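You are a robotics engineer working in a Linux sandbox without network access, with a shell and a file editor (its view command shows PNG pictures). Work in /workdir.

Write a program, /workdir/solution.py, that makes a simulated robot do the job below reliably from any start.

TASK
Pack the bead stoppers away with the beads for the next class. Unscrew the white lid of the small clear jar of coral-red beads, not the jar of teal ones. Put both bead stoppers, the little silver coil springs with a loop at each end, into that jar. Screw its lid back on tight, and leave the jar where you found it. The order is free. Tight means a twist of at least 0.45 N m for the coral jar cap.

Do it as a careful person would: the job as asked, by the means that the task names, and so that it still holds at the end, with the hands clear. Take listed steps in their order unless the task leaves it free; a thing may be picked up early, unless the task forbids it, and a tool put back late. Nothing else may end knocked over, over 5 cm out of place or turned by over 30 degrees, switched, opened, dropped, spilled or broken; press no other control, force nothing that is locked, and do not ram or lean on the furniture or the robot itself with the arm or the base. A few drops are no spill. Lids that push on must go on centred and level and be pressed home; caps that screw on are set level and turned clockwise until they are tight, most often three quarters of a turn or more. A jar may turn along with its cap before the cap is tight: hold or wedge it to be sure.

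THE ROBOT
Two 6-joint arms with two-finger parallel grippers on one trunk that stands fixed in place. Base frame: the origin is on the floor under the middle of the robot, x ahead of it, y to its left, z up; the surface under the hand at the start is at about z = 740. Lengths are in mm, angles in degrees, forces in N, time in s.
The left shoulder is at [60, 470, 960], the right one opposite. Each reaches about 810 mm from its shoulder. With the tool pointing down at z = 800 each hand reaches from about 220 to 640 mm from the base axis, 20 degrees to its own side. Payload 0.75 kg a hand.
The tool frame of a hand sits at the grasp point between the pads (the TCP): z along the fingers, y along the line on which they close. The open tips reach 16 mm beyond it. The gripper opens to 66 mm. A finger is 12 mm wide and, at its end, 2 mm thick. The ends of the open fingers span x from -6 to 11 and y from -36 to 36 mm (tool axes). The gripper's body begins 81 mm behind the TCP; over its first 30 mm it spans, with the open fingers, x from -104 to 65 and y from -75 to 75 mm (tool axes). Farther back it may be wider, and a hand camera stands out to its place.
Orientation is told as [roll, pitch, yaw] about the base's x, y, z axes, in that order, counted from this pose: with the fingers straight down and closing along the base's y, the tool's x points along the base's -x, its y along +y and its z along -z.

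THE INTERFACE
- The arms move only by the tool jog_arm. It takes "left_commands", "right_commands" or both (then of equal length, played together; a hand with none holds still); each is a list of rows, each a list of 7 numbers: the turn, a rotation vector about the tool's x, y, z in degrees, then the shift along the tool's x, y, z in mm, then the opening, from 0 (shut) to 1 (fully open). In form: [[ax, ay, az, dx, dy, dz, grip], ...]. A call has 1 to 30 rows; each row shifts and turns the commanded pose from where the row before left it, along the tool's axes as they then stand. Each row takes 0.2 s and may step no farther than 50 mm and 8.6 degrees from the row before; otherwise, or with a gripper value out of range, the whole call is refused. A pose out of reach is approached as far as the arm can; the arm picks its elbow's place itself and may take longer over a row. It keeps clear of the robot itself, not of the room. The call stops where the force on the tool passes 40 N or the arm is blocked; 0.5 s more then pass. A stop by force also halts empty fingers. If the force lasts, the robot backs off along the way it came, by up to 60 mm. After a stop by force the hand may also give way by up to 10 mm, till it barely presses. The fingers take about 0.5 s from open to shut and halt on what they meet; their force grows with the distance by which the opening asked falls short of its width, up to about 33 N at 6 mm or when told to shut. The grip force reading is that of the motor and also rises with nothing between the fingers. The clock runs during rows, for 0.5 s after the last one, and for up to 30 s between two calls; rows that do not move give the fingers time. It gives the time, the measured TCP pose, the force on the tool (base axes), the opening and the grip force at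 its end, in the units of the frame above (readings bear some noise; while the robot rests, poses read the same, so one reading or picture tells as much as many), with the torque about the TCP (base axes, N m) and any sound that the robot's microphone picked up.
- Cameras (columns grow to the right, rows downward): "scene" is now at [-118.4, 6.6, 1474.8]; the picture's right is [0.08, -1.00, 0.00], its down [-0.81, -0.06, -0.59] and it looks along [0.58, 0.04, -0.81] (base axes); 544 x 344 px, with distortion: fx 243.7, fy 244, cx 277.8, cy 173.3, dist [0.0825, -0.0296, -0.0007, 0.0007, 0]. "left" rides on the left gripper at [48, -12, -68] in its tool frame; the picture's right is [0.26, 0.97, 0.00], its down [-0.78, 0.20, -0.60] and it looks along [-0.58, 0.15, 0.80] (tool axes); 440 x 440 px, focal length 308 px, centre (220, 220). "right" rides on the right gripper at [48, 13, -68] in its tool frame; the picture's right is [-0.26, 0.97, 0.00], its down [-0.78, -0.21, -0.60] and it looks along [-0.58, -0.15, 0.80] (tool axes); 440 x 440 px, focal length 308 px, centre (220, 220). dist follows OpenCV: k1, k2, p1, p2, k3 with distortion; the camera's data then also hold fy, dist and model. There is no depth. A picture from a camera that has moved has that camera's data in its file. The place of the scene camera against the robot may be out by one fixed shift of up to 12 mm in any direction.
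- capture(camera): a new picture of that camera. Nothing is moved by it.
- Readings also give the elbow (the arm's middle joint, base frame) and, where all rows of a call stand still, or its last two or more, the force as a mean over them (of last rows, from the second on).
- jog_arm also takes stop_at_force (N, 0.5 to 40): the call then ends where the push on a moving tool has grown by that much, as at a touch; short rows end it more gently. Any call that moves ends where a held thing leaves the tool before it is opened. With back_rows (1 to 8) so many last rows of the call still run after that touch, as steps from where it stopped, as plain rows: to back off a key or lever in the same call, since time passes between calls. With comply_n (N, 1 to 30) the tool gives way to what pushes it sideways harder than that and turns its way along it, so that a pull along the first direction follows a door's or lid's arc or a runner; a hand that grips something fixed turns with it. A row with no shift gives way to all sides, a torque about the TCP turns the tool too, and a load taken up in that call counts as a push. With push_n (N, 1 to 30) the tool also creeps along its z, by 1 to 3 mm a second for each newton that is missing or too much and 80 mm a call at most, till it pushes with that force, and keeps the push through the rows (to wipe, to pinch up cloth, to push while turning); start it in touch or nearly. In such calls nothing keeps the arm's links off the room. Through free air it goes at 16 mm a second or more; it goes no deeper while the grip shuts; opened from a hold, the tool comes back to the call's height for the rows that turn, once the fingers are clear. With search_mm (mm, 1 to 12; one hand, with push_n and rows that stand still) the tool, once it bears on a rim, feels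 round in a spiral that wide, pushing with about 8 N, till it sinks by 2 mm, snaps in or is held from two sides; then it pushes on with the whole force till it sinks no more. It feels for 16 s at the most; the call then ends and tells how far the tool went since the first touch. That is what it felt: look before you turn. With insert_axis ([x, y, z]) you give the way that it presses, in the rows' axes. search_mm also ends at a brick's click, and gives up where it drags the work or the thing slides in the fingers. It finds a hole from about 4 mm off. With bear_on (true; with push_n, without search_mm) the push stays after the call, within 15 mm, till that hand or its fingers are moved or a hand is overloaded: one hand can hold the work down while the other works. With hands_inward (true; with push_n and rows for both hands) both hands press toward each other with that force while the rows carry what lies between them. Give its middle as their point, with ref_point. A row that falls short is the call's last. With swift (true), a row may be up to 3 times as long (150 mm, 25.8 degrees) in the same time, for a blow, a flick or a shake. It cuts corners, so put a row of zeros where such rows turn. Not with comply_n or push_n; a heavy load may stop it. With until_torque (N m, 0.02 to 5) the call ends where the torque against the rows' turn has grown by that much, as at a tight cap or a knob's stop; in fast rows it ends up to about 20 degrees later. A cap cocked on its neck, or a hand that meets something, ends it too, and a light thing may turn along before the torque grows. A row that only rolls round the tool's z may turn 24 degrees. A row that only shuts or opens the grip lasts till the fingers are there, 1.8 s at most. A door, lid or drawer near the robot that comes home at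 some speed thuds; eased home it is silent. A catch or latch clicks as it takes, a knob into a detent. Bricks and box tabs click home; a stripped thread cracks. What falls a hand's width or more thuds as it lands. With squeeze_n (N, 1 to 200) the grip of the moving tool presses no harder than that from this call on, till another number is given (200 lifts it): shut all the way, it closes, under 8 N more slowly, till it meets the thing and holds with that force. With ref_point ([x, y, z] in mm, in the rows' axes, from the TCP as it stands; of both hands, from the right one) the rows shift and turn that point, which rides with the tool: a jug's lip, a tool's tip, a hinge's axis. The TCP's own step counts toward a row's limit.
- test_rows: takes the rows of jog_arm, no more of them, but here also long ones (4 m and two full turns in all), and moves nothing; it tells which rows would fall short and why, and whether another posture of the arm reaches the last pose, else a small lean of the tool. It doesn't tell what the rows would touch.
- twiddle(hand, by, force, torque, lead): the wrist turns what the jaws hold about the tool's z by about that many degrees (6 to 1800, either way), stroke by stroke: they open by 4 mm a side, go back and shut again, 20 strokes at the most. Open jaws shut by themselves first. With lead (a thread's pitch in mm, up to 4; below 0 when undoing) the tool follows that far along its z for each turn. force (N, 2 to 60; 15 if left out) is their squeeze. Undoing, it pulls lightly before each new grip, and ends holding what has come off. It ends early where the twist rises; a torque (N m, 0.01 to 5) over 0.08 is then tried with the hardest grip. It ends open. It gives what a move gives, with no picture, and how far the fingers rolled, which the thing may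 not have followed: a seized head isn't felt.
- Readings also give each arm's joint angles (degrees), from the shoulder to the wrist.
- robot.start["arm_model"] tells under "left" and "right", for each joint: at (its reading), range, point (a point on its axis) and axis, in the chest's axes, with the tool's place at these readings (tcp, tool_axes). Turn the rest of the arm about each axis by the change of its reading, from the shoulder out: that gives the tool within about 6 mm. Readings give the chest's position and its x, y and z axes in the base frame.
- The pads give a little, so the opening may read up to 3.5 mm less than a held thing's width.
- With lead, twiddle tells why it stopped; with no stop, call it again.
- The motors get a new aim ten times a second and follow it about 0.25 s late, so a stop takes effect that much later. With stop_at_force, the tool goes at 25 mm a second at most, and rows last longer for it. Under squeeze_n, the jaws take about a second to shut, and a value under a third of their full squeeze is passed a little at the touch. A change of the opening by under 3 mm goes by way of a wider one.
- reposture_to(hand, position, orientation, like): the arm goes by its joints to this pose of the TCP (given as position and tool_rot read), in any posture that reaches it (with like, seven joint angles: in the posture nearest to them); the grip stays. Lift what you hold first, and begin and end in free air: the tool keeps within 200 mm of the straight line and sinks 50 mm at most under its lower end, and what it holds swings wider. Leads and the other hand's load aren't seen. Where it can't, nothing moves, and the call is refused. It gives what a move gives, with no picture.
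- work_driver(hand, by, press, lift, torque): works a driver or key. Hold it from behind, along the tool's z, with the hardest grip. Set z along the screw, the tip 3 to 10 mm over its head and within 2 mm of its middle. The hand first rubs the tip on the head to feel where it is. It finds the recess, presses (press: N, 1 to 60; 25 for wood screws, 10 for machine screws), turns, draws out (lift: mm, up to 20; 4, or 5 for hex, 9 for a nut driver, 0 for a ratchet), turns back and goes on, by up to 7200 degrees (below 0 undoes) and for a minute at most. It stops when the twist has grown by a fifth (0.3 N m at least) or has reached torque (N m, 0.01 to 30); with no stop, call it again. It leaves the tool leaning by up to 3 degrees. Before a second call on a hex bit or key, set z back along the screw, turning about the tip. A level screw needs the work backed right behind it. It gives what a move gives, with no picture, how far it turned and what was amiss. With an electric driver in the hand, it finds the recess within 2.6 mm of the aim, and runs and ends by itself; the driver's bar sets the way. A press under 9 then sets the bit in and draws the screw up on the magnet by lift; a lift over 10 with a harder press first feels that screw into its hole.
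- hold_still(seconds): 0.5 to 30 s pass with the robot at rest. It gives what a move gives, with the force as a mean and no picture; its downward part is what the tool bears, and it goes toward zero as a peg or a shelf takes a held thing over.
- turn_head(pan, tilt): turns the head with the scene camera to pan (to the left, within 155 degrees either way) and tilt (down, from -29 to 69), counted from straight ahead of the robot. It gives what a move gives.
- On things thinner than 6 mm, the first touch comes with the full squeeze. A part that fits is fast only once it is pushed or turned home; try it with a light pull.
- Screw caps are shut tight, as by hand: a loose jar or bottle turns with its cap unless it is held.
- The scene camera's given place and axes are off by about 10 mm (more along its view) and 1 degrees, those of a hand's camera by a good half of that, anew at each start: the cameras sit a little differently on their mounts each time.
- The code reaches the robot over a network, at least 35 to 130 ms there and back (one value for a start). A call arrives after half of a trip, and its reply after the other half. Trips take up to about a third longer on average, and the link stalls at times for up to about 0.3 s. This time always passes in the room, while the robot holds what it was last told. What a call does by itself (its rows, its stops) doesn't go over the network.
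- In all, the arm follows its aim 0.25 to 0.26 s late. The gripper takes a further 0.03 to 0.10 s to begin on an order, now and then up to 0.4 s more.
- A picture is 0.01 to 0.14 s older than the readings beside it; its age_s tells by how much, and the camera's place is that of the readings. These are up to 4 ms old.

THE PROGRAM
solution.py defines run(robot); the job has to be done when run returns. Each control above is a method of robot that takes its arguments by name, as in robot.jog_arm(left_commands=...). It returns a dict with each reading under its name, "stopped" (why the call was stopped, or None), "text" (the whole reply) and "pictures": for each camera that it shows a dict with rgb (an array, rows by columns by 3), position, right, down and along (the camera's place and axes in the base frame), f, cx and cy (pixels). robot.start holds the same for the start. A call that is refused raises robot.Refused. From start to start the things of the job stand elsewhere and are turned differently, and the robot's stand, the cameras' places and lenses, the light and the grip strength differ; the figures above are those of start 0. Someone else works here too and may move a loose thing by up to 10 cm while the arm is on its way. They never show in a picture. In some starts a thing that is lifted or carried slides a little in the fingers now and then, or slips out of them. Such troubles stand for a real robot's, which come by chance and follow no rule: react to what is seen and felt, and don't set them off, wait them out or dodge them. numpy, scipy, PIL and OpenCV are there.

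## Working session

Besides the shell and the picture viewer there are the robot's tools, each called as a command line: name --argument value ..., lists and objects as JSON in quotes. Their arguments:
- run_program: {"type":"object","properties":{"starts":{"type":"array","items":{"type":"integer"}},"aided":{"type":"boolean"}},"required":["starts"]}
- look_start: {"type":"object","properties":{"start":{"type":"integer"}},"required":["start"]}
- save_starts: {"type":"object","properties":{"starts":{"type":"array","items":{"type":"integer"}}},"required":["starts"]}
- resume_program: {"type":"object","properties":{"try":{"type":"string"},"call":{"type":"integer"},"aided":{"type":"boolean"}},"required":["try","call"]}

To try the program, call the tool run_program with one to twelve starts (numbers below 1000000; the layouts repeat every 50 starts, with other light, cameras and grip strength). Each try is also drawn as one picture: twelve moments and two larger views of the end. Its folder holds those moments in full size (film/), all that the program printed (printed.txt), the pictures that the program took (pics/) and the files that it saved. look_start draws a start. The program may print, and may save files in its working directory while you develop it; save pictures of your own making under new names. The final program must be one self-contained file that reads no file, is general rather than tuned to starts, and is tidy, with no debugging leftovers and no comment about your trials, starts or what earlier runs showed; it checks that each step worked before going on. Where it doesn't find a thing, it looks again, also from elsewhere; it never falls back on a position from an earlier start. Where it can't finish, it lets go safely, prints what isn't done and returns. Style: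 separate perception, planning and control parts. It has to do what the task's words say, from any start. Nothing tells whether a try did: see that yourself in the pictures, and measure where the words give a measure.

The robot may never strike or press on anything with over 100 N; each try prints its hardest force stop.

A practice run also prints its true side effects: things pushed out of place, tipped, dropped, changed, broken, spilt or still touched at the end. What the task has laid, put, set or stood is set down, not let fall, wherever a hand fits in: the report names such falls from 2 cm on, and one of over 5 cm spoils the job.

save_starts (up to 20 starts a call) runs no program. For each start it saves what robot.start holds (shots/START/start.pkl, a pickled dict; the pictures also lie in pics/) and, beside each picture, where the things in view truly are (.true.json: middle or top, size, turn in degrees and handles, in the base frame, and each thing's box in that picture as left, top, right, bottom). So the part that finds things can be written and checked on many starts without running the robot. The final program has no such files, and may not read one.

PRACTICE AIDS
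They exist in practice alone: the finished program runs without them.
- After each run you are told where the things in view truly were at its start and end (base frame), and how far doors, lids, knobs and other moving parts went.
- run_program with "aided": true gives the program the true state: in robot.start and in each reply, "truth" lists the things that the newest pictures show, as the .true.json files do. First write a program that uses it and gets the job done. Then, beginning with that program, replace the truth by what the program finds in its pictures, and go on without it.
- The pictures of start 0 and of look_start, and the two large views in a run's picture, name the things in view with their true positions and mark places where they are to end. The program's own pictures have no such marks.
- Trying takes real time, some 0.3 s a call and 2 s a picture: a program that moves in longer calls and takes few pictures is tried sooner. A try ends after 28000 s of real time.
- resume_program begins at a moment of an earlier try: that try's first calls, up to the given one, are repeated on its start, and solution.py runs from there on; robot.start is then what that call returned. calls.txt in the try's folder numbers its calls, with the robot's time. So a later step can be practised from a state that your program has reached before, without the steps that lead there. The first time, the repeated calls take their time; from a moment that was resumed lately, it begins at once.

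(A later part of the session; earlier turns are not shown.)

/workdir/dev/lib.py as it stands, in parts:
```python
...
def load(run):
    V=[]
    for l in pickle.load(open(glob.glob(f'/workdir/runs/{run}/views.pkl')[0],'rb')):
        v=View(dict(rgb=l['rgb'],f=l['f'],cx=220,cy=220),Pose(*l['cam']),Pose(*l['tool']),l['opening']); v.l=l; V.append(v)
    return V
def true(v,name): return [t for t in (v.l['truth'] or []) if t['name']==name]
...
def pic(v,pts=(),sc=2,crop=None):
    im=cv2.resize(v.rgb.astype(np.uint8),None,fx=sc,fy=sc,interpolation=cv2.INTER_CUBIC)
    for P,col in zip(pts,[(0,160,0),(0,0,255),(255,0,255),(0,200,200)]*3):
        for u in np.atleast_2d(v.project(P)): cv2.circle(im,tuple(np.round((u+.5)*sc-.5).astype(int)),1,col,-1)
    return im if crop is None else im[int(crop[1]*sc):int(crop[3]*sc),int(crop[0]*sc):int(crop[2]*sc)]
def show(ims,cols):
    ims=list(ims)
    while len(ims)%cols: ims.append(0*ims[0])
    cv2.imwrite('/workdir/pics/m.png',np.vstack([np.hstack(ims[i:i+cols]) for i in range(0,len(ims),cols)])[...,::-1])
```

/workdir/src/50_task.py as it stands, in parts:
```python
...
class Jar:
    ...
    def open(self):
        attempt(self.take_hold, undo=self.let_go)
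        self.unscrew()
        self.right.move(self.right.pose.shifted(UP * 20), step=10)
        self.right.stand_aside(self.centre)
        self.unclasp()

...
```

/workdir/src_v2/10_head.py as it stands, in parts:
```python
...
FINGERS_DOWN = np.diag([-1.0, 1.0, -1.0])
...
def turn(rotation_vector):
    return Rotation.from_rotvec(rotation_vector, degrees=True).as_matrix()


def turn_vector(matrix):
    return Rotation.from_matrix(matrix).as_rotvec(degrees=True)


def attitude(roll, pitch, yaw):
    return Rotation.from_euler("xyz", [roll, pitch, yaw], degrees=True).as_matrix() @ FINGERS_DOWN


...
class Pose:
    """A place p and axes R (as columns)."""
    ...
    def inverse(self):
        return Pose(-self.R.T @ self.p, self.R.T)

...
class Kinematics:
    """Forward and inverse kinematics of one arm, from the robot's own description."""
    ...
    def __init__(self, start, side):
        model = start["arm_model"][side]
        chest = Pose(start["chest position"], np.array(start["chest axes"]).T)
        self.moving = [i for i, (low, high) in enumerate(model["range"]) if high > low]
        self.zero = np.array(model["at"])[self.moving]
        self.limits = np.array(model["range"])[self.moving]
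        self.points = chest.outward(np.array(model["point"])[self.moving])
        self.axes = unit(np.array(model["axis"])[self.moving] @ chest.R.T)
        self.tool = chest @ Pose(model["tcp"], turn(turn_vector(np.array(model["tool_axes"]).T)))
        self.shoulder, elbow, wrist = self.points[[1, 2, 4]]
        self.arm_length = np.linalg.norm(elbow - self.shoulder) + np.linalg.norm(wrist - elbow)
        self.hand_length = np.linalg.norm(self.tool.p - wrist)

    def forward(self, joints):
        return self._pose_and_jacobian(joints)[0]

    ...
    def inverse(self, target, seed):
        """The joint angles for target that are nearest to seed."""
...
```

View /workdir/runs/018_start30/film.png

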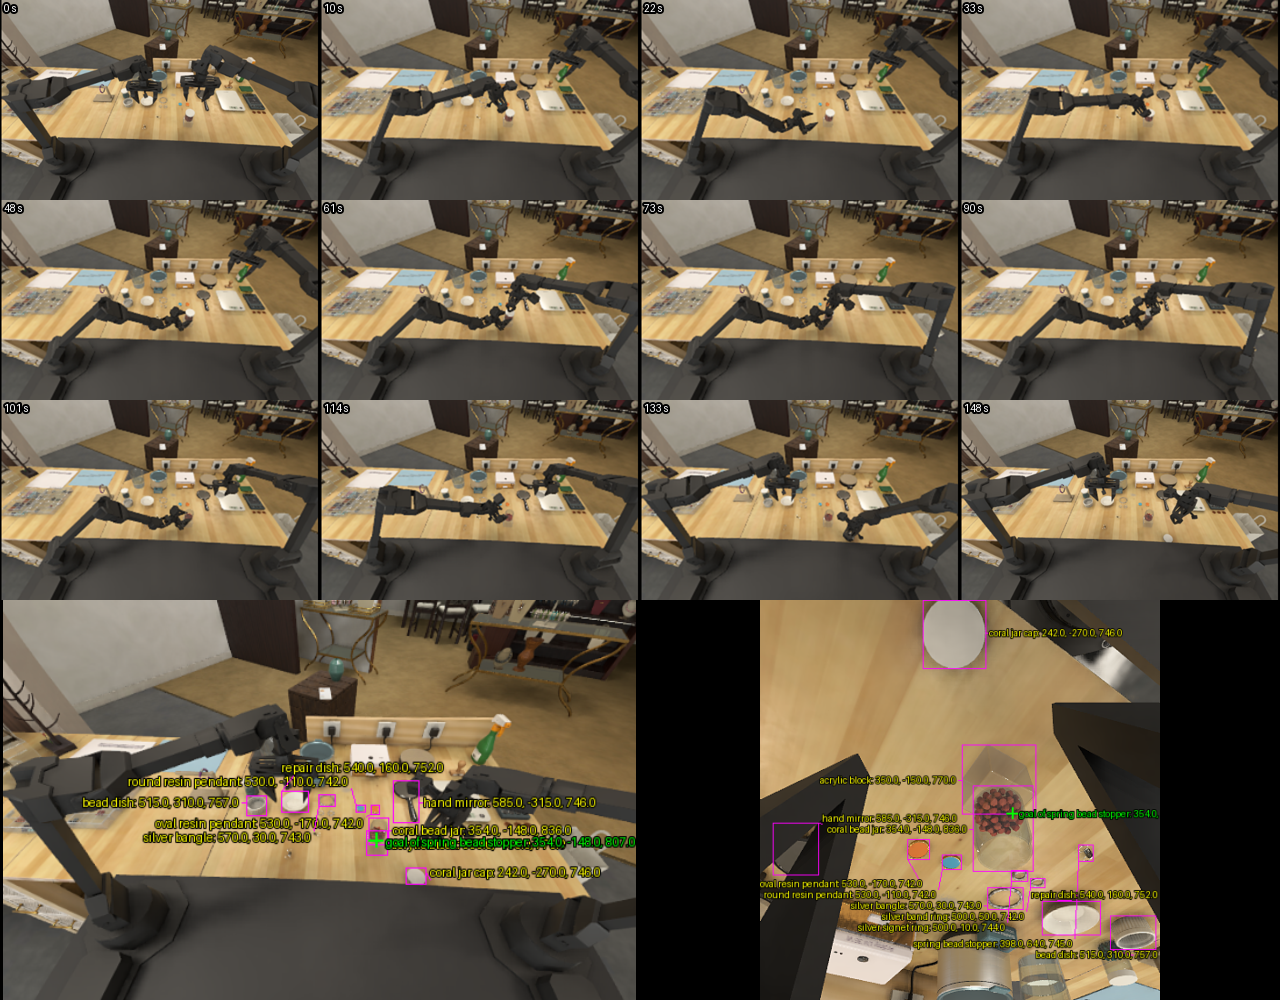

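```bash
cd /workdir/dev && cat lib.py && cat > calls.py <<'E'
import pickle,sys,numpy as np
np.set_printoptions(suppress=True,linewidth=220,precision=1)
run,t0,t1=sys.argv[1],float(sys.argv[2]),float(sys.argv[3]); rows='r' in sys.argv[4:]
for c in pickle.load(open(f'/workdir/runs/{run}/calls.pkl','rb')):
    r=c['reply']
    if t0<=r['time']<=t1:
        a=c['args']; s='left' if 'left_commands' in a else 'right'
        R=np.array(a.get(s+'_commands',[[0]*7]))
        print(r['time'],c['control'],s,len(R),'sum',R[:,:6].sum(0),'g',round(R[-1,6],2),{k:v for k,v in a.items() if 'commands' not in k and k!='insert_axis'},'->',r[s+'_position'],r[s+'_tool_rot'],'F',r[s+'_ft_force'],'op',r[s+'_opening'],'q',np.array(r[s+'_joint angles']), (r['stopped'] or ''), [k for k in r if 'reach' in k])
        if rows: print(R.round(2)); print(r['text'])
E
python3 calls.py 018_start30 104 111.5 r | cut -c1-400 | head -90
```

```text
import sys,pickle,json,time,glob
exec(''.join(open('/workdir/src/'+f).read() for f in ('10_head.py','20_perception.py','25_stoppers.py','30_planning.py')))
np.set_printoptions(suppress=True,linewidth=200,precision=1)
def load(run):
    V=[]
    for l in pickle.load(open(glob.glob(f'/workdir/runs/{run}/views.pkl')[0],'rb')):
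        v=View(dict(rgb=l['rgb'],f=l['f'],cx=220,cy=220),Pose(*l['cam']),Pose(*l['tool']),l['opening']); v.l=l; V.append(v)
    return V
def true(v,name): return [t for t in (v.l['truth'] or []) if t['name']==name]
def circle(c,r,n=60):
    a=np.linspace(0,2*np.pi,n,endpoint=False); return c+r*np.c_[np.cos(a),np.sin(a),0*a]
def pic(v,pts=(),sc=2,crop=None):
    im=cv2.resize(v.rgb.astype(np.uint8),None,fx=sc,fy=sc,interpolation=cv2.INTER_CUBIC)
    for P,col in zip(pts,[(0,160,0),(0,0,255),(255,0,255),(0,200,200)]*3):
        for u in np.atleast_2d(v.project(P)): cv2.circle(im,tuple(np.round((u+.5)*sc-.5).astype(int)),1,col,-1)
    return im if crop is None else im[int(crop[1]*sc):int(crop[3]*sc),int(crop[0]*sc):int(crop[2]*sc)]
def show(ims,cols):
    ims=list(ims)
    while len(ims)%cols: ims.append(0*ims[0])
    cv2.imwrite('/workdir/pics/m.png',np.vstack([np.hstack(ims[i:i+cols]) for i in range(0,len(ims),cols)])[...,::-1])
105.1 jog_arm left 9 sum [ -0.5  -0.2  -2.   -2.9   4.1 -65.5] g 1.0 {} -> [316.2, -86.2, 849.1] [-26.2, -81.0, -38.5] F [-0.1, -3.9, -1.5] op 65.9 q [ 65.4  44.9   0.  102.7   0.6 -49.4   3.6]  []
[[ -0.5  -1.1  -2.  -12.3   3.7 -12.2   1. ]
 [  0.   -0.   -0.   -0.2  -0.2 -10.9   1. ]
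 [  0.   -0.   -0.   -0.2  -0.2 -10.9   1. ]
 [  0.   -0.   -0.   -0.2  -0.2 -10.9   1. ]
 [  0.   -0.   -0.   -0.2  -0.2 -10.9   1. ]
 [  0.   -0.   -0.   -0.2  -0.2 -10.9   1. ]
 [  0.   -0.   -0.    0.    0.    0.    1. ]
 [ -0.    0.    0.    0.    0.    0.    1. ]
 [ -0.1   0.9   0.1  10.5   1.2   1.1   1. ]]
time: 105.1
left_position: [316.2, -86.2, 849.1]
left_tool_rot: [-26.2, -81.0, -38.5]
left_ft_force: [-0.1, -3.9, -1.5]
left_ft_torque: [0.38, 0.27, 0.07]
left_opening: 65.9
left_grip_force: 0.2
left_joint angles: [65.4, 44.9, 0.0, 102.7, 0.6, -49.4, 3.6]
left_elbow: [168.2, 240.0, 1131.0]
right_position: [482.5, -358.4, 912.8]
right_tool_rot: [1.4, -2.8, 179.0]
right_ft_force: [-1.2, 0.0, -1.9]
right_ft_torque: [-0.06, -0.32, -0.01]
right_opening: 58.8
right_grip_force: 32.8
right_joint angles: [15.1, 21.7, 0.0, 88.7, -0.6, 72.6, -163.8]
right_elbow: [220.1, -427.7, 1214.8]
left joints allow a turn about the tool's z of: [100.0, -170.0]
chest position: [0.1, 0.0, 960.1]
chest axes: [[1.0, 0.0, 0.0], [0.0, 1.0, 0.0], [0.0, 0.0, 1.0]]
head pan, tilt: [2.4, 47.3]
stops so far: 2, the hardest at 40 N
107.2 jog_arm left 7 sum [  0.    0.1  -0.  -51.7  -2.7 -57.2] g 1.0 {} -> [294.6, -39.5, 910.2] [-28.0, -81.0, -36.8] F [0.9, -4.7, -1.3] op 65.9 q [ 65.4  30.    0.  117.4   0.3 -49.4   4. ]  []
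[[ -0.1  -0.9  -1.3 -22.3   0.5 -15.9   1. ]
 [  0.2   0.    0.6 -12.7  -2.  -14.5   1. ]
 [  0.1   0.4   0.5 -11.4  -1.7 -14.5   1. ]
 [  0.1   0.    0.5 -12.6  -1.6 -14.6   1. ]
 [  0.   -0.    0.    0.    0.    0.    1. ]
 [ -0.    0.    0.    0.    0.    0.    1. ]
 [ -0.3   0.5  -0.3   7.2   2.1   2.2   1. ]]
time: 107.2
left_position: [294.6, -39.5, 910.2]
left_tool_rot: [-28.0, -81.0, -36.8]
left_ft_force: [0.9, -4.7, -1.3]
left_ft_torque: [0.39, 0.28, 0.06]
left_opening: 65.9
left_grip_force: 0.1
left_joint angles: [65.4, 30.0, 0.0, 117.4, 0.3, -49.4, 4.0]
left_elbow: [144.9, 284.4, 1192.3]
right_position: [482.5, -358.5, 912.8]
right_tool_rot: [1.4, -2.8, 179.0]
right_ft_force: [-0.9, 0.6, -1.7]
right_ft_torque: [-0.06, -0.27, 0.01]
right_opening: 58.8
right_grip_force: 33.5
right_joint angles: [15.0, 21.7, 0.0, 88.7, -0.6, 72.6, -163.8]
right_elbow: [220.1, -427.7, 1214.8]
left joints allow a turn about the tool's z of: [180.0, -170.0]
chest position: [0.1, 0.0, 960.1]
chest axes: [[1.0, 0.0, 0.0], [0.0, 1.0, 0.0], [0.0, 0.0, 1.0]]
head pan, tilt: [2.4, 47.3]
stops so far: 2, the hardest at 40 N
110.0 jog_arm left 21 sum [ -0.6  55.1   4.  -18.8  -5.3  19.6] g 1.0 {} -> [316.3, -101.5, 895.7] [-3.1, -56.2, -62.4] F [-3.2, 17.2, 2.2] op 65.9 q [ 65.7  33.2   0.   91.7 -18.1  -1.2  19.9]  ['left hand out of reach, approached as far as the arm can']
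[[ 0.2  3.9  0.3 10.5 -1.8 14.   1. ]
 [ 0.1  3.1  0.2  1.2 -1.2 11.1  1. ]
 [ 0.   3.1  0.2  0.2 -0.8 10.   1. ]
 [ 0.   3.1  0.3 -0.7 -0.8  8.9  1. ]
 [ 0.   3.1  0.3 -1.4 -0.7  7.6  1. ]
 [-0.   3.1  0.3 -2.1 -0.6  6.3  1. ]
 [-0.   3.1  0.3 -2.6 -0.6  5.   1. ]
 [-0.   3.1  0.3 -2.9 -0.5  3.6  1. ]
 [-0.1  3.1  0.3 -3.1 -0.4  2.2  1. ]
 [-0.1  3.1  0.3 -3.2 -0.3  0.8  1. ]
 [-0.1  3.1  0.3 -3.1 -0.2 -0.7  1. ]
 [-0.1  3.1  0.3 -2.9 -0.1 -2.1  1. ]
 [-0.1  3.1  0.3 -2.5 -0.  -3.4  1. ]
 [-0.1  3.1  0.2 -2.   0.1 -4.8  1. ]
 [-0.1  3.1  0.2 -1.4  0.2 -6.   1. ]
 [-0.1  3.1  0.2 -0.7  0.2 -7.2  1. ]
 [-0.1  3.1  0.2  0.2  0.3 -8.3  1. ]
 [-0.1  3.1  0.2  1.2  0.3 -9.3  1. ]
 [ 0.   0.  -0.   0.   0.   0.   1. ]
 [ 0.   0.  -0.   0.   0.   0.   1. ]
 [ 0.1 -0.9 -0.5 -3.5  1.4 -8.2  1. ]]
time: 110.0
left_position: [316.3, -101.5, 895.7]
left_tool_rot: [-3.1, -56.2, -62.4]
left_ft_force: [-3.2, 17.2, 2.2]
left_ft_torque: [-0.41, -0.06, -0.08]
left_opening: 65.9
```

```bash
cd /workdir/dev && python3 calls.py 018_start30 56 86 | cut -c1-330; echo; python3 calls.py 018_start26 203 212| cut -c1-330; echo; python3 calls.py 018_start28 174 183| cut -c1-330; echo;  python3 calls.py 018_start32 182 190| cut -c1-330; echo;  python3 calls.py 018_start37 162 170| cut -c1-330
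```

```text
57.8 jog_arm right 19 sum [  1.5  -1.6 -92.2  97.1 217.  162.1] g 1.0 {} -> [347.3, -152.5, 937.6] [0.2, 0.5, 48.0] F [3.7, 2.9, -1.2] op 65.9 q [47.8 17.   0.  91.   0.2 72.6 -0.3]  []
61.1 jog_arm right 9 sum [  0.    0.  163.3   0.    0.    0. ] g 1.0 {} -> [345.6, -151.5, 937.9] [-0.3, -0.5, -114.9] F [3.6, 4.5, -1.4] op 65.9 q [ 48.   16.9   0.   91.    0.2  72.6 162.8]  []
63.3 jog_arm right 7 sum [-3.6 -0.4 -0.4  3.5  4.8 36.1] g 1.0 {} -> [353.1, -151.6, 901.4] [3.4, -0.7, -115.1] F [7.1, 8.1, 1.4] op 65.9 q [ 49.   19.7   0.   94.2  -3.8  65.8 165.5]  []
65.7 jog_arm right 6 sum [ 2.1 -2.1  0.1 -0.2 -1.1 22.8] g 1.0 {} -> [353.5, -148.9, 889.2] [1.6, -1.3, -115.2] F [-2.0, -1.0, 9.6] op 65.4 q [ 48.4  21.7   0.   93.6  -2.1  65.6 164.5]  []
67.4 jog_arm right 5 sum [ 0.3 -1.2 -0.  -2.3  0.1  9. ] g 1.0 {} -> [353.4, -149.7, 889.2] [1.7, -1.6, -114.8] F [-10.3, -9.6, 11.7] op 65.5 q [ 48.5  21.7   0.   93.5  -2.3  65.7 164.2]  []
69.0 jog_arm right 5 sum [ 0.3 -0.7  0.3 -2.1  0.6  5.2] g 1.0 {} -> [353.7, -149.6, 889.0] [1.6, -1.5, -114.8] F [-7.3, -5.5, 19.5] op 65.5 q [ 48.4  21.8   0.   93.5  -2.2  65.7 164.1]  []
70.5 jog_arm right 5 sum [ 0.3 -1.   0.2 -2.2  0.2  7.7] g 1.0 {} -> [355.2, -149.1, 888.5] [2.0, -1.2, -115.6] F [3.7, 3.9, 3.5] op 65.8 q [ 48.4  21.8   0.   93.5  -2.4  65.3 164.9] stopped in row 5 (right hand): the force on the tool passed its limit at 40 N (the readings are from after the stop); the commanded pose is now th
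72.2 jog_arm right 5 sum [  1.2  -4.1  -0.2 -10.7  -1.4  28.4] g 1.0 {} -> [356.1, -149.7, 888.5] [1.8, -1.8, -115.0] F [-8.7, -7.6, 23.2] op 65.8 q [ 48.3  22.2   0.   92.8  -2.5  66.1 164.3]  []
73.3 jog_arm right 5 sum [ 0.4 -0.9  0.1 -3.6 -1.6  7.9] g 1.0 {} -> [354.2, -153.2, 875.6] [1.4, -3.1, -115.4] F [-2.0, -3.9, -8.5] op 65.9 q [ 48.1  23.4   0.   93.7  -2.4  65.4 164.5] stopped in row 3 (right hand): the force on the tool passed its limit at 40 N (the readings are from after the stop); the commanded pose is now
75.2 jog_arm right 4 sum [ 1.3 -3.5  0.3 -5.7 -0.1 24.4] g 1.0 {} -> [354.4, -152.9, 861.2] [0.4, -5.5, -115.7] F [8.8, 10.1, -1.4] op 65.9 q [ 48.   26.4   0.   91.9  -2.1  66.8 164.6]  []
76.7 jog_arm right 4 sum [-0.4  1.3 -0.2  1.2  1.1 -8.7] g 1.0 {} -> [355.5, -153.5, 867.3] [1.0, -4.7, -115.3] F [3.9, 4.9, -2.9] op 65.9 q [ 48.   25.3   0.   92.4  -2.5  66.5 164.3]  []
78.1 jog_arm right 4 sum [-0.2  0.7 -0.1  0.7  0.5 -5.9] g 1.0 {} -> [359.2, -151.0, 877.2] [1.1, -3.0, -115.2] F [8.1, 7.6, 2.6] op 65.9 q [ 47.7  24.1   0.   92.1  -2.1  66.3 163.7]  []
79.6 jog_arm right 4 sum [-0.   0.1  0.2 -0.2 -0.  -0.7] g 1.0 {} -> [357.8, -151.8, 877.8] [1.3, -3.2, -115.5] F [0.7, 0.4, 1.5] op 65.9 q [ 47.9  23.9   0.   92.4  -2.4  66.4 164.4]  []
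81.0 jog_arm right 4 sum [ 0.  -0.1 -0.2 -0.1 -0.5 -0. ] g 1.0 {} -> [356.1, -150.5, 877.8] [0.8, -3.1, -115.2] F [3.5, 4.5, 1.1] op 65.9 q [ 48.   23.9   0.   92.4  -1.8  66.4 163.9]  []
82.5 jog_arm right 4 sum [-0.2  0.   0.2  0.2  0.6 -0.5] g 1.0 {} -> [357.5, -151.9, 878.0] [1.4, -3.3, -115.6] F [-2.8, -3.4, -1.1] op 65.9 q [ 48.   23.9   0.   92.4  -2.5  66.5 164.5]  []
83.7 jog_arm right 2 sum [0. 0. 0. 0. 0. 0.] g 0.0 {} -> [357.1, -151.5, 878.1] [1.4, -3.3, -115.7] F [1.0, 0.8, -0.6] op 58.8 q [ 48.   23.9   0.   92.3  -2.4  66.5 164.6]  []

203.3 jog_arm left 4 sum [-0.2  0.  -0.   0.1  1.6  0.4] g 0.38 {} -> [455.0, 77.4, 770.7] [1.7, 3.1, 36.0] F [-9.9, 10.7, -3.2] op 25.1 q [43.9 56.8  0.  53.6  2.9 71.9 78.8]  []
204.7 jog_arm left 4 sum [ 0.4 -0.1  0.  -0.1 -1.1 -1.7] g 0.38 {} -> [457.8, 74.0, 779.8] [0.5, 2.9, 36.0] F [-16.9, 15.5, -0.1] op 25.1 q [43.9 55.9  0.  53.6  3.  71.6 78.8]  []
206.7 jog_arm left 7 sum [-1.1  0.2 -0.  -1.4  2.8 28.3] g 0.38 {} -> [457.0, 74.8, 758.6] [0.8, 2.9, 36.1] F [-7.6, 7.1, 4.6] op 25.1 q [43.9 58.   0.  53.7  3.  69.7 78.8]  []
208.4 jog_arm left 5 sum [0. 0. 0. 0. 0. 0.] g 0.38 {'push_n': 2.0} -> [458.3, 73.4, 757.9] [0.3, 2.9, 36.0] F [2.3, -1.3, 11.3] op 25.5 q [43.9 58.   0.  53.7  3.  69.2 78.8]  []
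209.2 jog_arm left 2 sum [0. 0. 0. 0. 0. 0.] g 0.0 {} -> [457.9, 74.6, 758.5] [0.6, 2.7, 35.8] F [-10.1, 8.9, 1.1] op 17.6 q [43.9 58.   0.  53.7  2.8 69.4 78.7] stopped in row 1 (left hand): the force on the tool passed its limit at 40 N (the readings are from after the stop); the commanded pose is now the measured one []
211.2 jog_arm left 7 sum [  0.6  -0.6   0.1  -0.9   0.5 -28.8] g 0.0 {} -> [459.1, 75.7, 785.4] [0.1, 2.3, 35.7] F [9.6, -10.4, 1.0] op 14.3 q [43.8 54.8  0.  54.4  2.5 71.2 78.6]  []

176.3 jog_arm left 4 sum [-0.1 -0.1  0.1 -1.1  0.9  1.5] g 0.38 {} -> [479.4, 106.9, 774.5] [1.8, 1.8, -110.9] F [-7.3, 7.3, -1.3] op 25.3 q [ 41.7  53.1   0.   60.2  -2.6  65.7 -68.1]  []
178.1 jog_arm left 6 sum [ 0.3  0.2 -0.1 -1.1 -0.5 22.4] g 0.38 {} -> [481.1, 105.1, 759.8] [2.1, 1.7, -110.9] F [-8.3, 6.9, 3.9] op 25.3 q [ 41.7  54.9   0.   59.7  -2.7  64.1 -68.1]  []
179.7 jog_arm left 5 sum [0. 0. 0. 0. 0. 0.] g 0.38 {'push_n': 2.0} -> [481.5, 105.0, 756.1] [2.2, 1.7, -110.9] F [-10.7, 11.2, 10.1] op 26.2 q [ 41.7  55.3   0.   59.6  -2.7  63.7 -68.1]  []
180.5 jog_arm left 2 sum [0. 0. 0. 0. 0. 0.] g 0.0 {} -> [480.9, 105.3, 755.8] [2.0, 1.8, -110.8] F [-3.0, 3.6, 0.0] op 14.4 q [ 41.8  55.3   0.   59.6  -2.8  63.9 -67.9] stopped in row 1 (left hand): the force on the tool passed its limit at 40 N (the readings are from after the stop); the commanded pose is now the measured one
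182.5 jog_arm left 7 sum [ -0.6   0.1   0.1   1.5   3.4 -29.5] g 0.0 {} -> [481.8, 105.9, 779.4] [2.1, 2.0, -110.9] F [15.1, -15.0, -3.6] op 14.4 q [ 41.7  53.    0.   59.4  -2.9  66.4 -68.1]  []

183.6 jog_arm left 4 sum [ 0.  -0.1 -3.1 -0.1 -0.   1.6] g 0.38 {} -> [319.7, 183.4, 773.3] [1.1, -0.8, -81.0] F [-3.0, 3.5, -2.6] op 25.0 q [ 48.1  26.7   0.  112.9  -0.8  39.3 -32.4]  []
185.4 jog_arm left 6 sum [ 0.1  0.6  0.   1.2 -0.4 20.5] g 0.38 {} -> [320.5, 183.4, 758.4] [1.1, -0.5, -81.0] F [-7.3, 8.6, 6.4] op 25.0 q [ 48.1  29.    0.  112.6  -1.2  37.4 -32. ]  []
186.9 jog_arm left 5 sum [0. 0. 0. 0. 0. 0.] g 0.38 {'push_n': 2.0} -> [320.8, 183.0, 757.3] [1.2, -0.5, -81.1] F [-8.1, 11.4, 11.8] op 25.6 q [ 48.1  29.2   0.  112.5  -1.3  37.2 -32. ]  []
187.7 jog_arm left 2 sum [0. 0. 0. 0. 0. 0.] g 0.0 {} -> [318.3, 182.1, 757.2] [1.0, -0.4, -80.8] F [-2.2, 3.5, 0.0] op 14.7 q [ 48.4  29.2   0.  112.6  -1.   37.4 -31.6] stopped in row 1 (left hand): the force on the tool passed its limit at 40 N (the readings are from after the stop); the commanded pose is now the measured one
189.7 jog_arm left 7 sum [ -0.2  -0.3  -0.3  -1.3   0.8 -28.2] g 0.0 {} -> [319.2, 180.4, 783.4] [1.2, -0.7, -80.5] F [7.7, -6.4, -1.6] op 14.7 q [ 48.5  25.5   0.  112.2  -1.   41.1 -31.3]  []

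164.9 jog_arm left 6 sum [ 1.1  0.3  0.2  0.7 -5.1 26.2] g 0.38 {} -> [480.8, 125.3, 761.6] [0.9, 0.5, -108.2] F [-5.5, 5.4, 5.2] op 25.0 q [ 39.6  52.2   0.   64.5  -1.   62.5 -68.1]  []
166.4 jog_arm left 5 sum [0. 0. 0. 0. 0. 0.] g 0.38 {'push_n': 2.0} -> [480.3, 125.8, 755.8] [0.8, 0.6, -108.3] F [-11.2, 10.5, 10.6] op 25.3 q [ 39.6  52.9   0.   64.5  -1.   62.1 -68.2]  []
167.3 jog_arm left 2 sum [0. 0. 0. 0. 0. 0.] g 0.0 {} -> [480.2, 124.9, 755.8] [0.8, 0.4, -108.3] F [-1.7, 0.3, 0.4] op 14.7 q [ 39.7  52.9   0.   64.5  -0.9  62.  -68.3] stopped in row 1 (left hand): the force on the tool passed its limit at 40 N (the readings are from after the stop); the commanded pose is now the measured one
169.3 jog_arm left 7 sum [ -1.1  -0.    0.1  -0.3   2.7 -35.1] g 0.0 {} -> [480.4, 125.0, 787.3] [1.3, 0.7, -108.2] F [-1.3, -0.1, -3.0] op 14.7 q [ 39.8  49.4   0.   64.8  -1.2  64.8 -68. ]  []
```

```bash
cd /workdir/dev && cat vw.py; python3 - <<'E'
from lib import *
V=load('018_start30')
ims=[]
for i in (12,13,14):
    v=V[i]; t=true(v,'coral jar cap'); print(i,v.tool.p,t and t[0]['centre'])
    ims.append(pic(v,sc=1))
import os
print(os.listdir('/workdir/runs/018_start30/film'))
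show(ims,3)
E
python3 calls.py 018_start30 110.5 111.5 r | cut -c1-300 | head -30; grep -n . /workdir/runs/018_start30/calls.txt | sed -n '30,70p' | cut -c1-120
```

```text
import sys,pickle,numpy as np,cv2
f=sys.argv[1]; cols=int(sys.argv[2]); sc=float(sys.argv[3]); L=pickle.load(open(f,'rb'))
idx=[int(a) for a in sys.argv[4:]] or range(len(L))
ims=[]
for i in idx:
    im=cv2.resize(L[i]['rgb'],None,fx=sc,fy=sc,interpolation=cv2.INTER_AREA if sc<1 else cv2.INTER_CUBIC).copy()
    cv2.putText(im,f"{i}{L[i]['side'][0]} {L[i]['time']:.0f}s",(2,12),0,0.45,(255,255,0),1); ims.append(im)
while len(ims)%cols: ims.append(0*ims[0])
cv2.imwrite('/workdir/pics/m.png',np.vstack([np.hstack(ims[i:i+cols]) for i in range(0,len(ims),cols)])[...,::-1])
print(len(L))
12 [ 347.3 -152.5  937.6] [351.0, -149.0, 870.0]
13 [ 353.1 -151.6  901.4] [351.0, -149.0, 870.0]
14 [ 354.2 -153.2  875.6] [355.0, -148.0, 870.0]
['06_73s.png', '05_61s.png', '08_101s.png', '03_33s.png', '07_90s.png', '10_133s.png', '11_148s.png', '09_114s.png', '00_0s.png', '02_22s.png', '01_10s.png', '04_48s.png']
110.9 jog_arm left 13 sum [ -0.7  28.5   3.8 -21.3  -3.6 -46.8] g 1.0 {} -> [316.3, -101.8, 895.8] [-3.1, -56.2, -62.4] F [-3.7, 15.2, 2.1] op 65.9 q [ 65.7  33.3   0.   91.6 -18.1  -1.2  19.9]  ['left hand out of reach, approached as far as the arm can']
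[[ 0.   3.   2.6 -2.  -5.   4.3  1. ]
 [-0.   2.9  0.2 -3.3 -0.6  0.3  1. ]
 [-0.1  2.9  0.2 -3.2 -0.2 -1.1  1. ]
 [-0.1  2.9  0.2 -3.  -0.1 -2.4  1. ]
 [-0.1  2.9  0.2 -2.6 -0.  -3.6  1. ]
 [-0.1  2.9  0.2 -2.1  0.1 -4.9  1. ]
 [-0.1  2.9  0.2 -1.5  0.1 -6.1  1. ]
 [-0.1  2.9  0.2 -0.8  0.2 -7.2  1. ]
 [-0.1  2.9  0.1  0.1  0.2 -8.2  1. ]
 [-0.1  2.9  0.1  1.   0.3 -9.1  1. ]
 [ 0.   0.  -0.   0.   0.   0.   1. ]
 [ 0.   0.   0.   0.   0.   0.   1. ]
 [ 0.1 -1.  -0.5 -3.8  1.5 -8.8  1. ]]
time: 110.9
left_position: [316.3, -101.8, 895.8]
left_tool_rot: [-3.1, -56.2, -62.4]
left_ft_force: [-3.7, 15.2, 2.1]
left_ft_torque: [-0.42, -0.05, -0.04]
left_opening: 65.9
left_grip_force: 0.0
left_joint angles: [65.7, 33.3, 0.0, 91.6, -18.1, -1.2, 19.9]
left_elbow: [148.5, 275.2, 1180.6]
left hand out of reach, approached as far as the arm can: row 1 (row 1: the arm can't take that pose from this posture; short by 8.0 mm and 4.0 degrees)
right_position: [482.5, -358.7, 912.9]
right_tool_rot: [1.4, -2.8, 179.0]
right_ft_force: [0.3, 0.3, -0.4]
right_ft_torque: [-0.02, -0.21, -0.01]
right_opening: 58.8
right_grip_force: 32.6
30:30 53.0 s jog_arm
31:31 53.2 s capture
32:32 57.8 s jog_arm
33:33 58.0 s capture
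34:34 61.1 s jog_arm
35:35 63.3 s jog_arm
36:36 63.4 s capture
37:37 65.7 s jog_arm
38:38 67.4 s jog_arm
39:39 69.0 s jog_arm
40:40 70.5 s jog_arm
41:41 72.2 s jog_arm
42:42 73.3 s jog_arm
43:43 73.5 s capture
44:44 75.2 s jog_arm
45:45 76.7 s jog_arm
46:46 78.1 s jog_arm
47:47 79.6 s jog_arm
48:48 81.0 s jog_arm
49:49 82.5 s jog_arm
50:50 83.7 s jog_arm
51:51 90.4 s jog_arm
52:52 93.8 s jog_arm
53:53 95.9 s jog_arm
54:54 96.0 s capture
55:55 98.3 s jog_arm
56:56 101.4 s jog_arm
57:57 102.6 s jog_arm
58:58 105.1 s jog_arm
59:59 107.2 s jog_arm
60:60 110.0 s jog_arm
61:61 110.9 s jog_arm
62:62 113.5 s jog_arm
63:63 118.0 s jog_arm
64:64 119.4 s jog_arm
65:65 126.2 s jog_arm
66:66 127.2 s jog_arm
67:67 127.4 s capture
68:68 129.5 s jog_arm
69:69 132.0 s jog_arm
70:70 133.4 s jog_arm
```

View /workdir/pics/m.png

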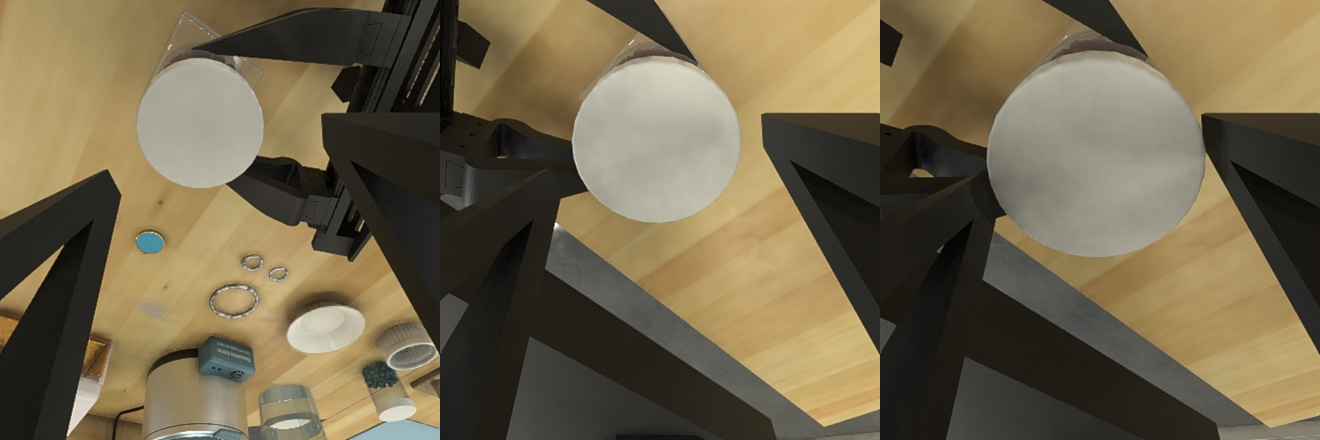

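```bash
cd /workdir && python3 - <<'E'
import pickle
s=pickle.load(open('shots/30/start.pkl','rb'))
import numpy as np
def conv(x):
    if isinstance(x,dict): return {k:conv(v) for k,v in x.items()}
    if isinstance(x,(list,tuple,np.ndarray)): return [conv(v) for v in x]
    return float(x) if isinstance(x,(np.floating,)) else x
open('dev/model30.py','w').write('MODEL='+repr(conv({k:s[k] for k in ('arm_model','chest position','chest axes')}))+'\n')
print(s['arm_model']['left']['range'])
E
cat > dev/t_sing.py <<'E'
def run(robot):
    np.set_printoptions(suppress=True, linewidth=200, precision=1)
    K = Kinematics(MODEL, 'left'); R = robot.start
    print('hand length', K.hand_length)
    pose = Pose(R['left_position'], attitude(*R['left_tool_rot']))
    q0 = K.inverse(pose, np.array(R['left_joint angles'])[K.moving])
    q1 = np.array([66, 37, 61.4, 0, 48, 0.])
    cross = -q0[4] / (q1[4] - q0[4])
    def rows_for(path, lat):
        rows, aim = [], K.forward(q0)
        for q in path:
            f = K.forward(q); f = Pose(f.p, f.R @ turn([lat, 0, 0]))
            st = aim.inverse() @ f; rows.append([*map(float, turn_vector(st.R)), *map(float, st.p), 1.0]); aim = f
        return rows
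    def test(path, lat):
        t = robot.test_rows(left_commands=rows_for(path, lat))['text']
        return t
    first = True
    for lat in (-1.5, -0.8, -0.4, 0, 0.4, 0.8, 1.5):
        out = []
        for off in (0.0, 0.1, 0.2, 0.3, 0.5, 0.7, 0.8, 0.9):
            sh = [s for s in cross + (np.arange(-20, 20) + off) / 18 if 0 < s <= 1]
            t = test([q0 + (q1 - q0) * s for s in sh], lat)
            if first: print(t); first = False
            out.append('X' if 'short by' in t else '.')
        js = []
        for half in (2.5, 3.9):
            qc = q0 + (q1 - q0) * cross
            a, b = qc.copy(), qc.copy(); a[4] = -half; b[4] = half
            t = test([q0 + (a - q0) * s for s in np.arange(1, 10) / 9] + [b + (q1 - b) * s for s in np.arange(0, 10) / 9], lat)
            js.append('X' if 'short by' in t else '.')
        print(lat, ''.join(out), ''.join(js))
E
cat src/10_head.py dev/model30.py dev/t_sing.py > solution.py
```

```text
[[-175.0, 175.0], [-104.0, 70.0], [0.0, 0.0], [2.0, 178.0], [-175.0, 175.0], [-105.0, 126.0], [-175.0, 175.0]]
```

resume_program --try "018_start30" --call 59 --aided true

```text
start 30: the program ran to its end; ended at 118 s after 70 calls; force stops 2, the hardest at 40 N; side effects: jar coral/cap is still touched; picture: runs/019_start30/film.png
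truly, at the start (base frame, mm): coral bead jar middle [350.0, -150.0, 836.0], turned -90.0 degrees; spring bead stopper middle [309.0, 151.0, 745.0], turned -4.0 degrees; spring bead stopper middle [398.0, 64.0, 745.0], turned -116.0 degrees; coral jar cap middle [350.0, -150.0, 869.0], turned -90.0 degrees; acrylic block middle [350.0, -150.0, 770.0], turned -90.0 degrees; silver band ring middle [500.0, 50.0, 742.0], turned -90.0 degrees; silver signet ring middle [500.0, 10.0, 744.0], turned -90.0 degrees; repair dish middle [540.0, 160.0, 752.0], turned -90.0 degrees; silver bangle middle [570.0, 30.0, 743.0], turned -90.0 degrees; bead dish middle [515.0, 310.0, 757.0], turned -90.0 degrees
truly, at the end (base frame, mm): coral bead jar middle [354.0, -148.0, 836.0], turned -89.0 degrees; spring bead stopper middle [309.0, 151.0, 745.0], turned -4.0 degrees; spring bead stopper middle [398.0, 64.0, 745.0], turned -116.0 degrees; coral jar cap middle [484.0, -357.0, 906.0], turned -154.0 degrees; acrylic block middle [350.0, -150.0, 770.0], turned -90.0 degrees; hand mirror middle [585.0, -315.0, 746.0], turned 0.0 degrees; bead scale middle [585.0, -510.0, 749.0], turned -90.0 degrees; silver signet ring middle [500.0, 10.0, 744.0], turned -90.0 degrees; oval resin pendant middle [530.0, -170.0, 742.0], turned -90.0 degrees; silver band ring middle [500.0, 50.0, 742.0], turned -90.0 degrees; round resin pendant middle [530.0, -110.0, 742.0], turned -90.0 degrees; silver bangle middle [570.0, 30.0, 743.0], turned -90.0 degrees; repair dish middle [540.0, 160.0, 752.0], turned -90.0 degrees; coin middle [475.0, -655.0, 741.0], turned -90.0 degrees; coin middle [475.0, -690.0, 741.0], turned -90.0 degrees; turntable plate middle [830.0, -390.0, 774.0], turned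 to -0.0 degrees (shut 0.0, open 360.0)
truly, parts that move: turntable key slides from 0 (shut) to 2 (open) mm: -0 at the start, -0 to -0 on the way, -0 at the end; cleaner start key slides from 0 (shut) to 2 (open) mm: -0 at the start, -0 to -0 on the way, -0 at the end; lamp timer key slides from 0 (shut) to 2 (open) mm: -0 at the start, -0 to -0 on the way, -0 at the end; lamp tray slides from 0 (shut) to 100 (open) mm: 0 at the start, 0 to 0 on the way, 0 at the end; turntable plate turns from 0 (shut) to 360 (open) degrees: -0 at the start, -0 to -0 on the way, -0 at the end
hand length 199.8154398438719
left hand would fall short: row 10, 11, 12, 13, 14, 15, 16, 17, 18 (row 10: the arm can't take that pose from this posture; short by 3.0 mm and 2.0 degrees; another posture of the arm reaches the last pose)
-1.5 XXXXXXXX XX
-0.8 XXXXXXXX XX
-0.4 ......X. XX
0 ........ ..
0.4 ........ ..
0.8 XXXX.XXX XX
1.5 XXXXXXXX XX
```

```bash
cd /workdir && python3 - <<'E'
import pickle,glob,numpy as np
for d in sorted(glob.glob('runs/01[678]_start*')):
    try: C=pickle.load(open(d+'/calls.pkl','rb'))
    except Exception: continue
    out=[]
    for s in ('left','right'):
        q=np.array([c['reply'][s+'_joint angles'] for c in C if s+'_commands' in c['args']])
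        cross=(np.diff(np.sign(q[:,5]))!=0).sum()
        out.append(f"{s} min|q5| {np.abs(q[:,5]).min():5.1f} n<8: {(np.abs(q[:,5])<8).sum():2d} max|q4| {np.abs(q[:,4]).max():5.1f} crossings {cross} oor {sum(any('out of reach' in k for k in c['reply']) for c in C if s+'_commands' in c['args'])}")
    print(d[5:],' | '.join(out))
E
cat > dev/t_sing.py <<'E'
def run(robot):
    np.set_printoptions(suppress=True, linewidth=200, precision=1)
    K = Kinematics(MODEL, 'left'); R = robot.start
    q1 = np.array([66, 37, 61.4, 0, 48, 0.])
    pose = K.forward(q1)
    rot = Rotation.from_matrix(pose.R @ FINGERS_DOWN.T).as_euler('xyz', degrees=True)
    like = np.insert(q1, 2, 0)
    print(R['time'], pose.p, rot)
    r = robot.reposture_to(hand='left', position=pose.p.tolist(), orientation=rot.tolist(), like=like.tolist())
    print(r['text'][:700])
    q0 = q1; q1 = np.array([65.4, 30, 117, 0, -49, 0.])
    def rows_for(path, lat):
        rows, aim = [], K.forward(q0)
        for q in path:
            f = K.forward(q); f = Pose(f.p, f.R @ turn([lat, 0, 0]))
            st = aim.inverse() @ f; rows.append([*map(float, turn_vector(st.R)), *map(float, st.p), 1.0]); aim = f
        return rows
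    path = [q0 + (q1 - q0) * s for s in np.arange(1, 19) / 18]
    print(' '.join(f"{lat:.1f}{'X' if 'short by' in robot.test_rows(left_commands=rows_for(path, lat))['text'] else '.'}" for lat in np.arange(-1, 1.01, 0.1)))
E
cat src/10_head.py dev/model30.py dev/t_sing.py > solution.py
```

```text
016_start10 left min|q5|  31.8 n<8:  0 max|q4|   5.1 crossings 5 oor 0 | right min|q5|  65.5 n<8:  0 max|q4|   3.2 crossings 0 oor 0
016_start11 left min|q5|  31.0 n<8:  0 max|q4|   1.9 crossings 5 oor 0 | right min|q5|  62.5 n<8:  0 max|q4|   2.0 crossings 0 oor 0
016_start12 left min|q5|  32.1 n<8:  0 max|q4|   7.9 crossings 5 oor 0 | right min|q5|  59.9 n<8:  0 max|q4|   1.8 crossings 0 oor 0
016_start13 left min|q5|  20.0 n<8:  0 max|q4|   4.9 crossings 5 oor 0 | right min|q5|  66.2 n<8:  0 max|q4|   3.1 crossings 0 oor 0
016_start14 left min|q5|   1.1 n<8: 11 max|q4|  45.1 crossings 7 oor 0 | right min|q5|  65.9 n<8:  0 max|q4|   2.1 crossings 0 oor 0
016_start15 left min|q5|  24.1 n<8:  0 max|q4|   5.1 crossings 5 oor 0 | right min|q5|  69.6 n<8:  0 max|q4|   3.3 crossings 0 oor 0
016_start16 left min|q5|   3.5 n<8:  2 max|q4|   8.6 crossings 7 oor 1 | right min|q5|  66.4 n<8:  0 max|q4|   4.7 crossings 0 oor 0
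016_start17 left min|q5|  32.2 n<8:  0 max|q4|   3.7 crossings 5 oor 0 | right min|q5|  65.7 n<8:  0 max|q4|   3.6 crossings 0 oor 0
016_start18 left min|q5|  28.3 n<8:  0 max|q4|   7.0 crossings 5 oor 0 | right min|q5|  74.8 n<8:  0 max|q4|   5.0 crossings 0 oor 0
016_start19 left min|q5|  27.2 n<8:  0 max|q4|   8.2 crossings 5 oor 0 | right min|q5|  62.1 n<8:  0 max|q4|   2.4 crossings 0 oor 0
016_start20 left min|q5|   6.5 n<8:  1 max|q4|   5.5 crossings 5 oor 0 | right min|q5|  64.0 n<8:  0 max|q4|   1.3 crossings 0 oor 0
016_start21 left min|q5|  23.2 n<8:  0 max|q4|   2.2 crossings 5 oor 0 | right min|q5|  67.2 n<8:  0 max|q4|   2.6 crossings 0 oor 0
017_start14 left min|q5|   0.4 n<8:  6 max|q4|  16.5 crossings 7 oor 0 | right min|q5|  67.1 n<8:  0 max|q4|   1.8 crossings 0 oor 0
017_start16 left min|q5|   0.5 n<8:  7 max|q4|  12.5 crossings 7 oor 0 | right min|q5|  66.3 n<8:  0 max|q4|   4.1 crossings 0 oor 0
017_start22 left min|q5|  25.0 n<8:  0 max|q4|   1.8 crossings 5 oor 0 | right min|q5|  66.8 n<8:  0 max|q4|   2.0 crossings 0 oor 0
017_start23 left min|q5|  25.5 n<8:  0 max|q4|   1.5 crossings 5 oor 0 | right min|q5|  61.7 n<8:  0 max|q4|   3.4 crossings 0 oor 0
018_start24 left min|q5|  16.5 n<8:  0 max|q4|   1.4 crossings 5 oor 0 | right min|q5|  57.2 n<8:  0 max|q4|   3.6 crossings 0 oor 0
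018_start25 left min|q5|   0.5 n<8:  2 max|q4|   2.1 crossings 7 oor 0 | right min|q5|  58.1 n<8:  0 max|q4|   3.1 crossings 0 oor 0
018_start26 left min|q5|  14.4 n<8:  0 max|q4|   5.4 crossings 5 oor 0 | right min|q5|  68.8 n<8:  0 max|q4|   2.9 crossings 0 oor 0
018_start27 left min|q5|  24.5 n<8:  0 max|q4|   2.9 crossings 5 oor 0 | right min|q5|  59.9 n<8:  0 max|q4|   1.1 crossings 0 oor 0
018_start28 left min|q5|  18.3 n<8:  0 max|q4|   4.5 crossings 5 oor 0 | right min|q5|  70.0 n<8:  0 max|q4|   2.1 crossings 0 oor 0
018_start29 left min|q5|  14.5 n<8:  0 max|q4|   4.2 crossings 5 oor 0 | right min|q5|  65.5 n<8:  0 max|q4|   2.0 crossings 0 oor 0
018_start30 left min|q5|   1.2 n<8:  3 max|q4|  18.1 crossings 4 oor 2 | right min|q5|  26.7 n<8:  0 max|q4|   8.3 crossings 0 oor 0
018_start31 left min|q5|  10.6 n<8:  0 max|q4|  14.9 crossings 5 oor 0 | right min|q5|  71.4 n<8:  0 max|q4|   3.8 crossings 0 oor 0
018_start32 left min|q5|  18.7 n<8:  0 max|q4|   2.3 crossings 5 oor 0 | right min|q5|  65.5 n<8:  0 max|q4|   3.1 crossings 0 oor 0
018_start34 left min|q5|  21.2 n<8:  0 max|q4|   1.7 crossings 5 oor 0 | right min|q5|  57.9 n<8:  0 max|q4|   4.1 crossings 0 oor 0
018_start36 left min|q5|   1.4 n<8:  3 max|q4|  14.3 crossings 7 oor 0 | right min|q5|  69.7 n<8:  0 max|q4|   3.5 crossings 0 oor 0
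018_start37 left min|q5|  15.6 n<8:  0 max|q4|  10.4 crossings 5 oor 0 | right min|q5|  68.9 n<8:  0 max|q4|   4.5 crossings 0 oor 0
```

resume_program --try "018_start30" --call 60 --aided true

```text
start 30: the program ran to its end; ended at 115 s after 22 calls; force stops 0; side effects: jar coral/cap is still touched; picture: runs/020_start30/film.png
truly, at the start (base frame, mm): coral bead jar middle [350.0, -150.0, 836.0], turned -90.0 degrees; spring bead stopper middle [309.0, 151.0, 745.0], turned -4.0 degrees; spring bead stopper middle [398.0, 64.0, 745.0], turned -116.0 degrees; coral jar cap middle [350.0, -150.0, 869.0], turned -90.0 degrees; acrylic block middle [350.0, -150.0, 770.0], turned -90.0 degrees; silver band ring middle [500.0, 50.0, 742.0], turned -90.0 degrees; silver signet ring middle [500.0, 10.0, 744.0], turned -90.0 degrees; repair dish middle [540.0, 160.0, 752.0], turned -90.0 degrees; silver bangle middle [570.0, 30.0, 743.0], turned -90.0 degrees; bead dish middle [515.0, 310.0, 757.0], turned -90.0 degrees
truly, at the end (base frame, mm): coral bead jar middle [354.0, -148.0, 836.0], turned -89.0 degrees; coral jar cap middle [484.0, -357.0, 906.0], turned -154.0 degrees; acrylic block middle [350.0, -150.0, 770.0], turned -90.0 degrees; hand mirror middle [585.0, -315.0, 746.0], turned 0.0 degrees; bead scale middle [585.0, -510.0, 749.0], turned -90.0 degrees; oval resin pendant middle [530.0, -170.0, 742.0], turned -90.0 degrees; coin middle [475.0, -655.0, 741.0], turned -90.0 degrees; rubber stamp middle [760.0, -560.0, 779.0], turned -90.0 degrees; coin middle [475.0, -690.0, 741.0], turned -90.0 degrees; turntable plate middle [830.0, -390.0, 774.0], turned to -0.0 degrees (shut 0.0, open 360.0); lamp tray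 middle [765.0, -160.0, 759.0], slid to 0.0 (shut 0.0, open 100.0); display turntable middle [816.0, -390.0, 754.0], turned -90.0 degrees; card reader middle [579.0, -690.0, 750.0], turned -90.0 degrees; repair dish middle [540.0, 160.0, 752.0], turned -90.0 degrees; resin curing lamp middle [800.0, -160.0, 782.0], turned -90.0 degrees; coin middle [475.0, -725.0, 741.0], turned -90.0 degrees
truly, parts that move: turntable plate turns from 0 (shut) to 360 (open) degrees: -0 at the start, -0 to -0 on the way, -0 at the end; lamp tray slides from 0 (shut) to 100 (open) mm: 0 at the start, 0 to 0 on the way, 0 at the end
110.0 [ 318.6 -110.6  953.7] [ -0.  -33.6 -65.9]
time: 111.8
left_position: [319.2, -106.9, 942.6]
left_tool_rot: [0.0, -32.3, -65.6]
left_ft_force: [-10.0, 24.1, -4.0]
left_ft_torque: [-0.31, -0.24, 0.01]
left_opening: 66.1
left_grip_force: 0.1
left_joint angles: [65.8, 37.5, 0.0, 62.1, -0.2, 48.1, 0.3]
left_elbow: [154.5, 258.9, 1162.2]
right_position: [482.6, -358.7, 912.8]
right_tool_rot: [1.4, -2.8, 179.0]
right_ft_force: [-0.2, 0.5, -0.5]
right_ft_torque: [-0.03, -0.23, 0.03]
right_opening: 59.2
right_grip_force: 32.9
right_joint angles: [15.0, 21.7, 0.0, 88.7, -0.6, 72.7, -163.8]
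right_elbow: [222.6, -426.3, 1220.9]
chest position: [0.1, 0.0, 960.1]
chest axes: [[1.0, 0.0, 0.0], [0.0, 1.0, 0.0], [0.0, 0.0, 1.0]]
head pan, tilt: [2.4
-1.0X -0.9X -0.8X -0.7X -0.6. -0.5. -0.4. -0.3. -0.2. -0.1. -0.0. 0.1. 0.2. 0.3. 0.4. 0.5. 0.6X 0.7X 0.8X 0.9X 1.0X
```

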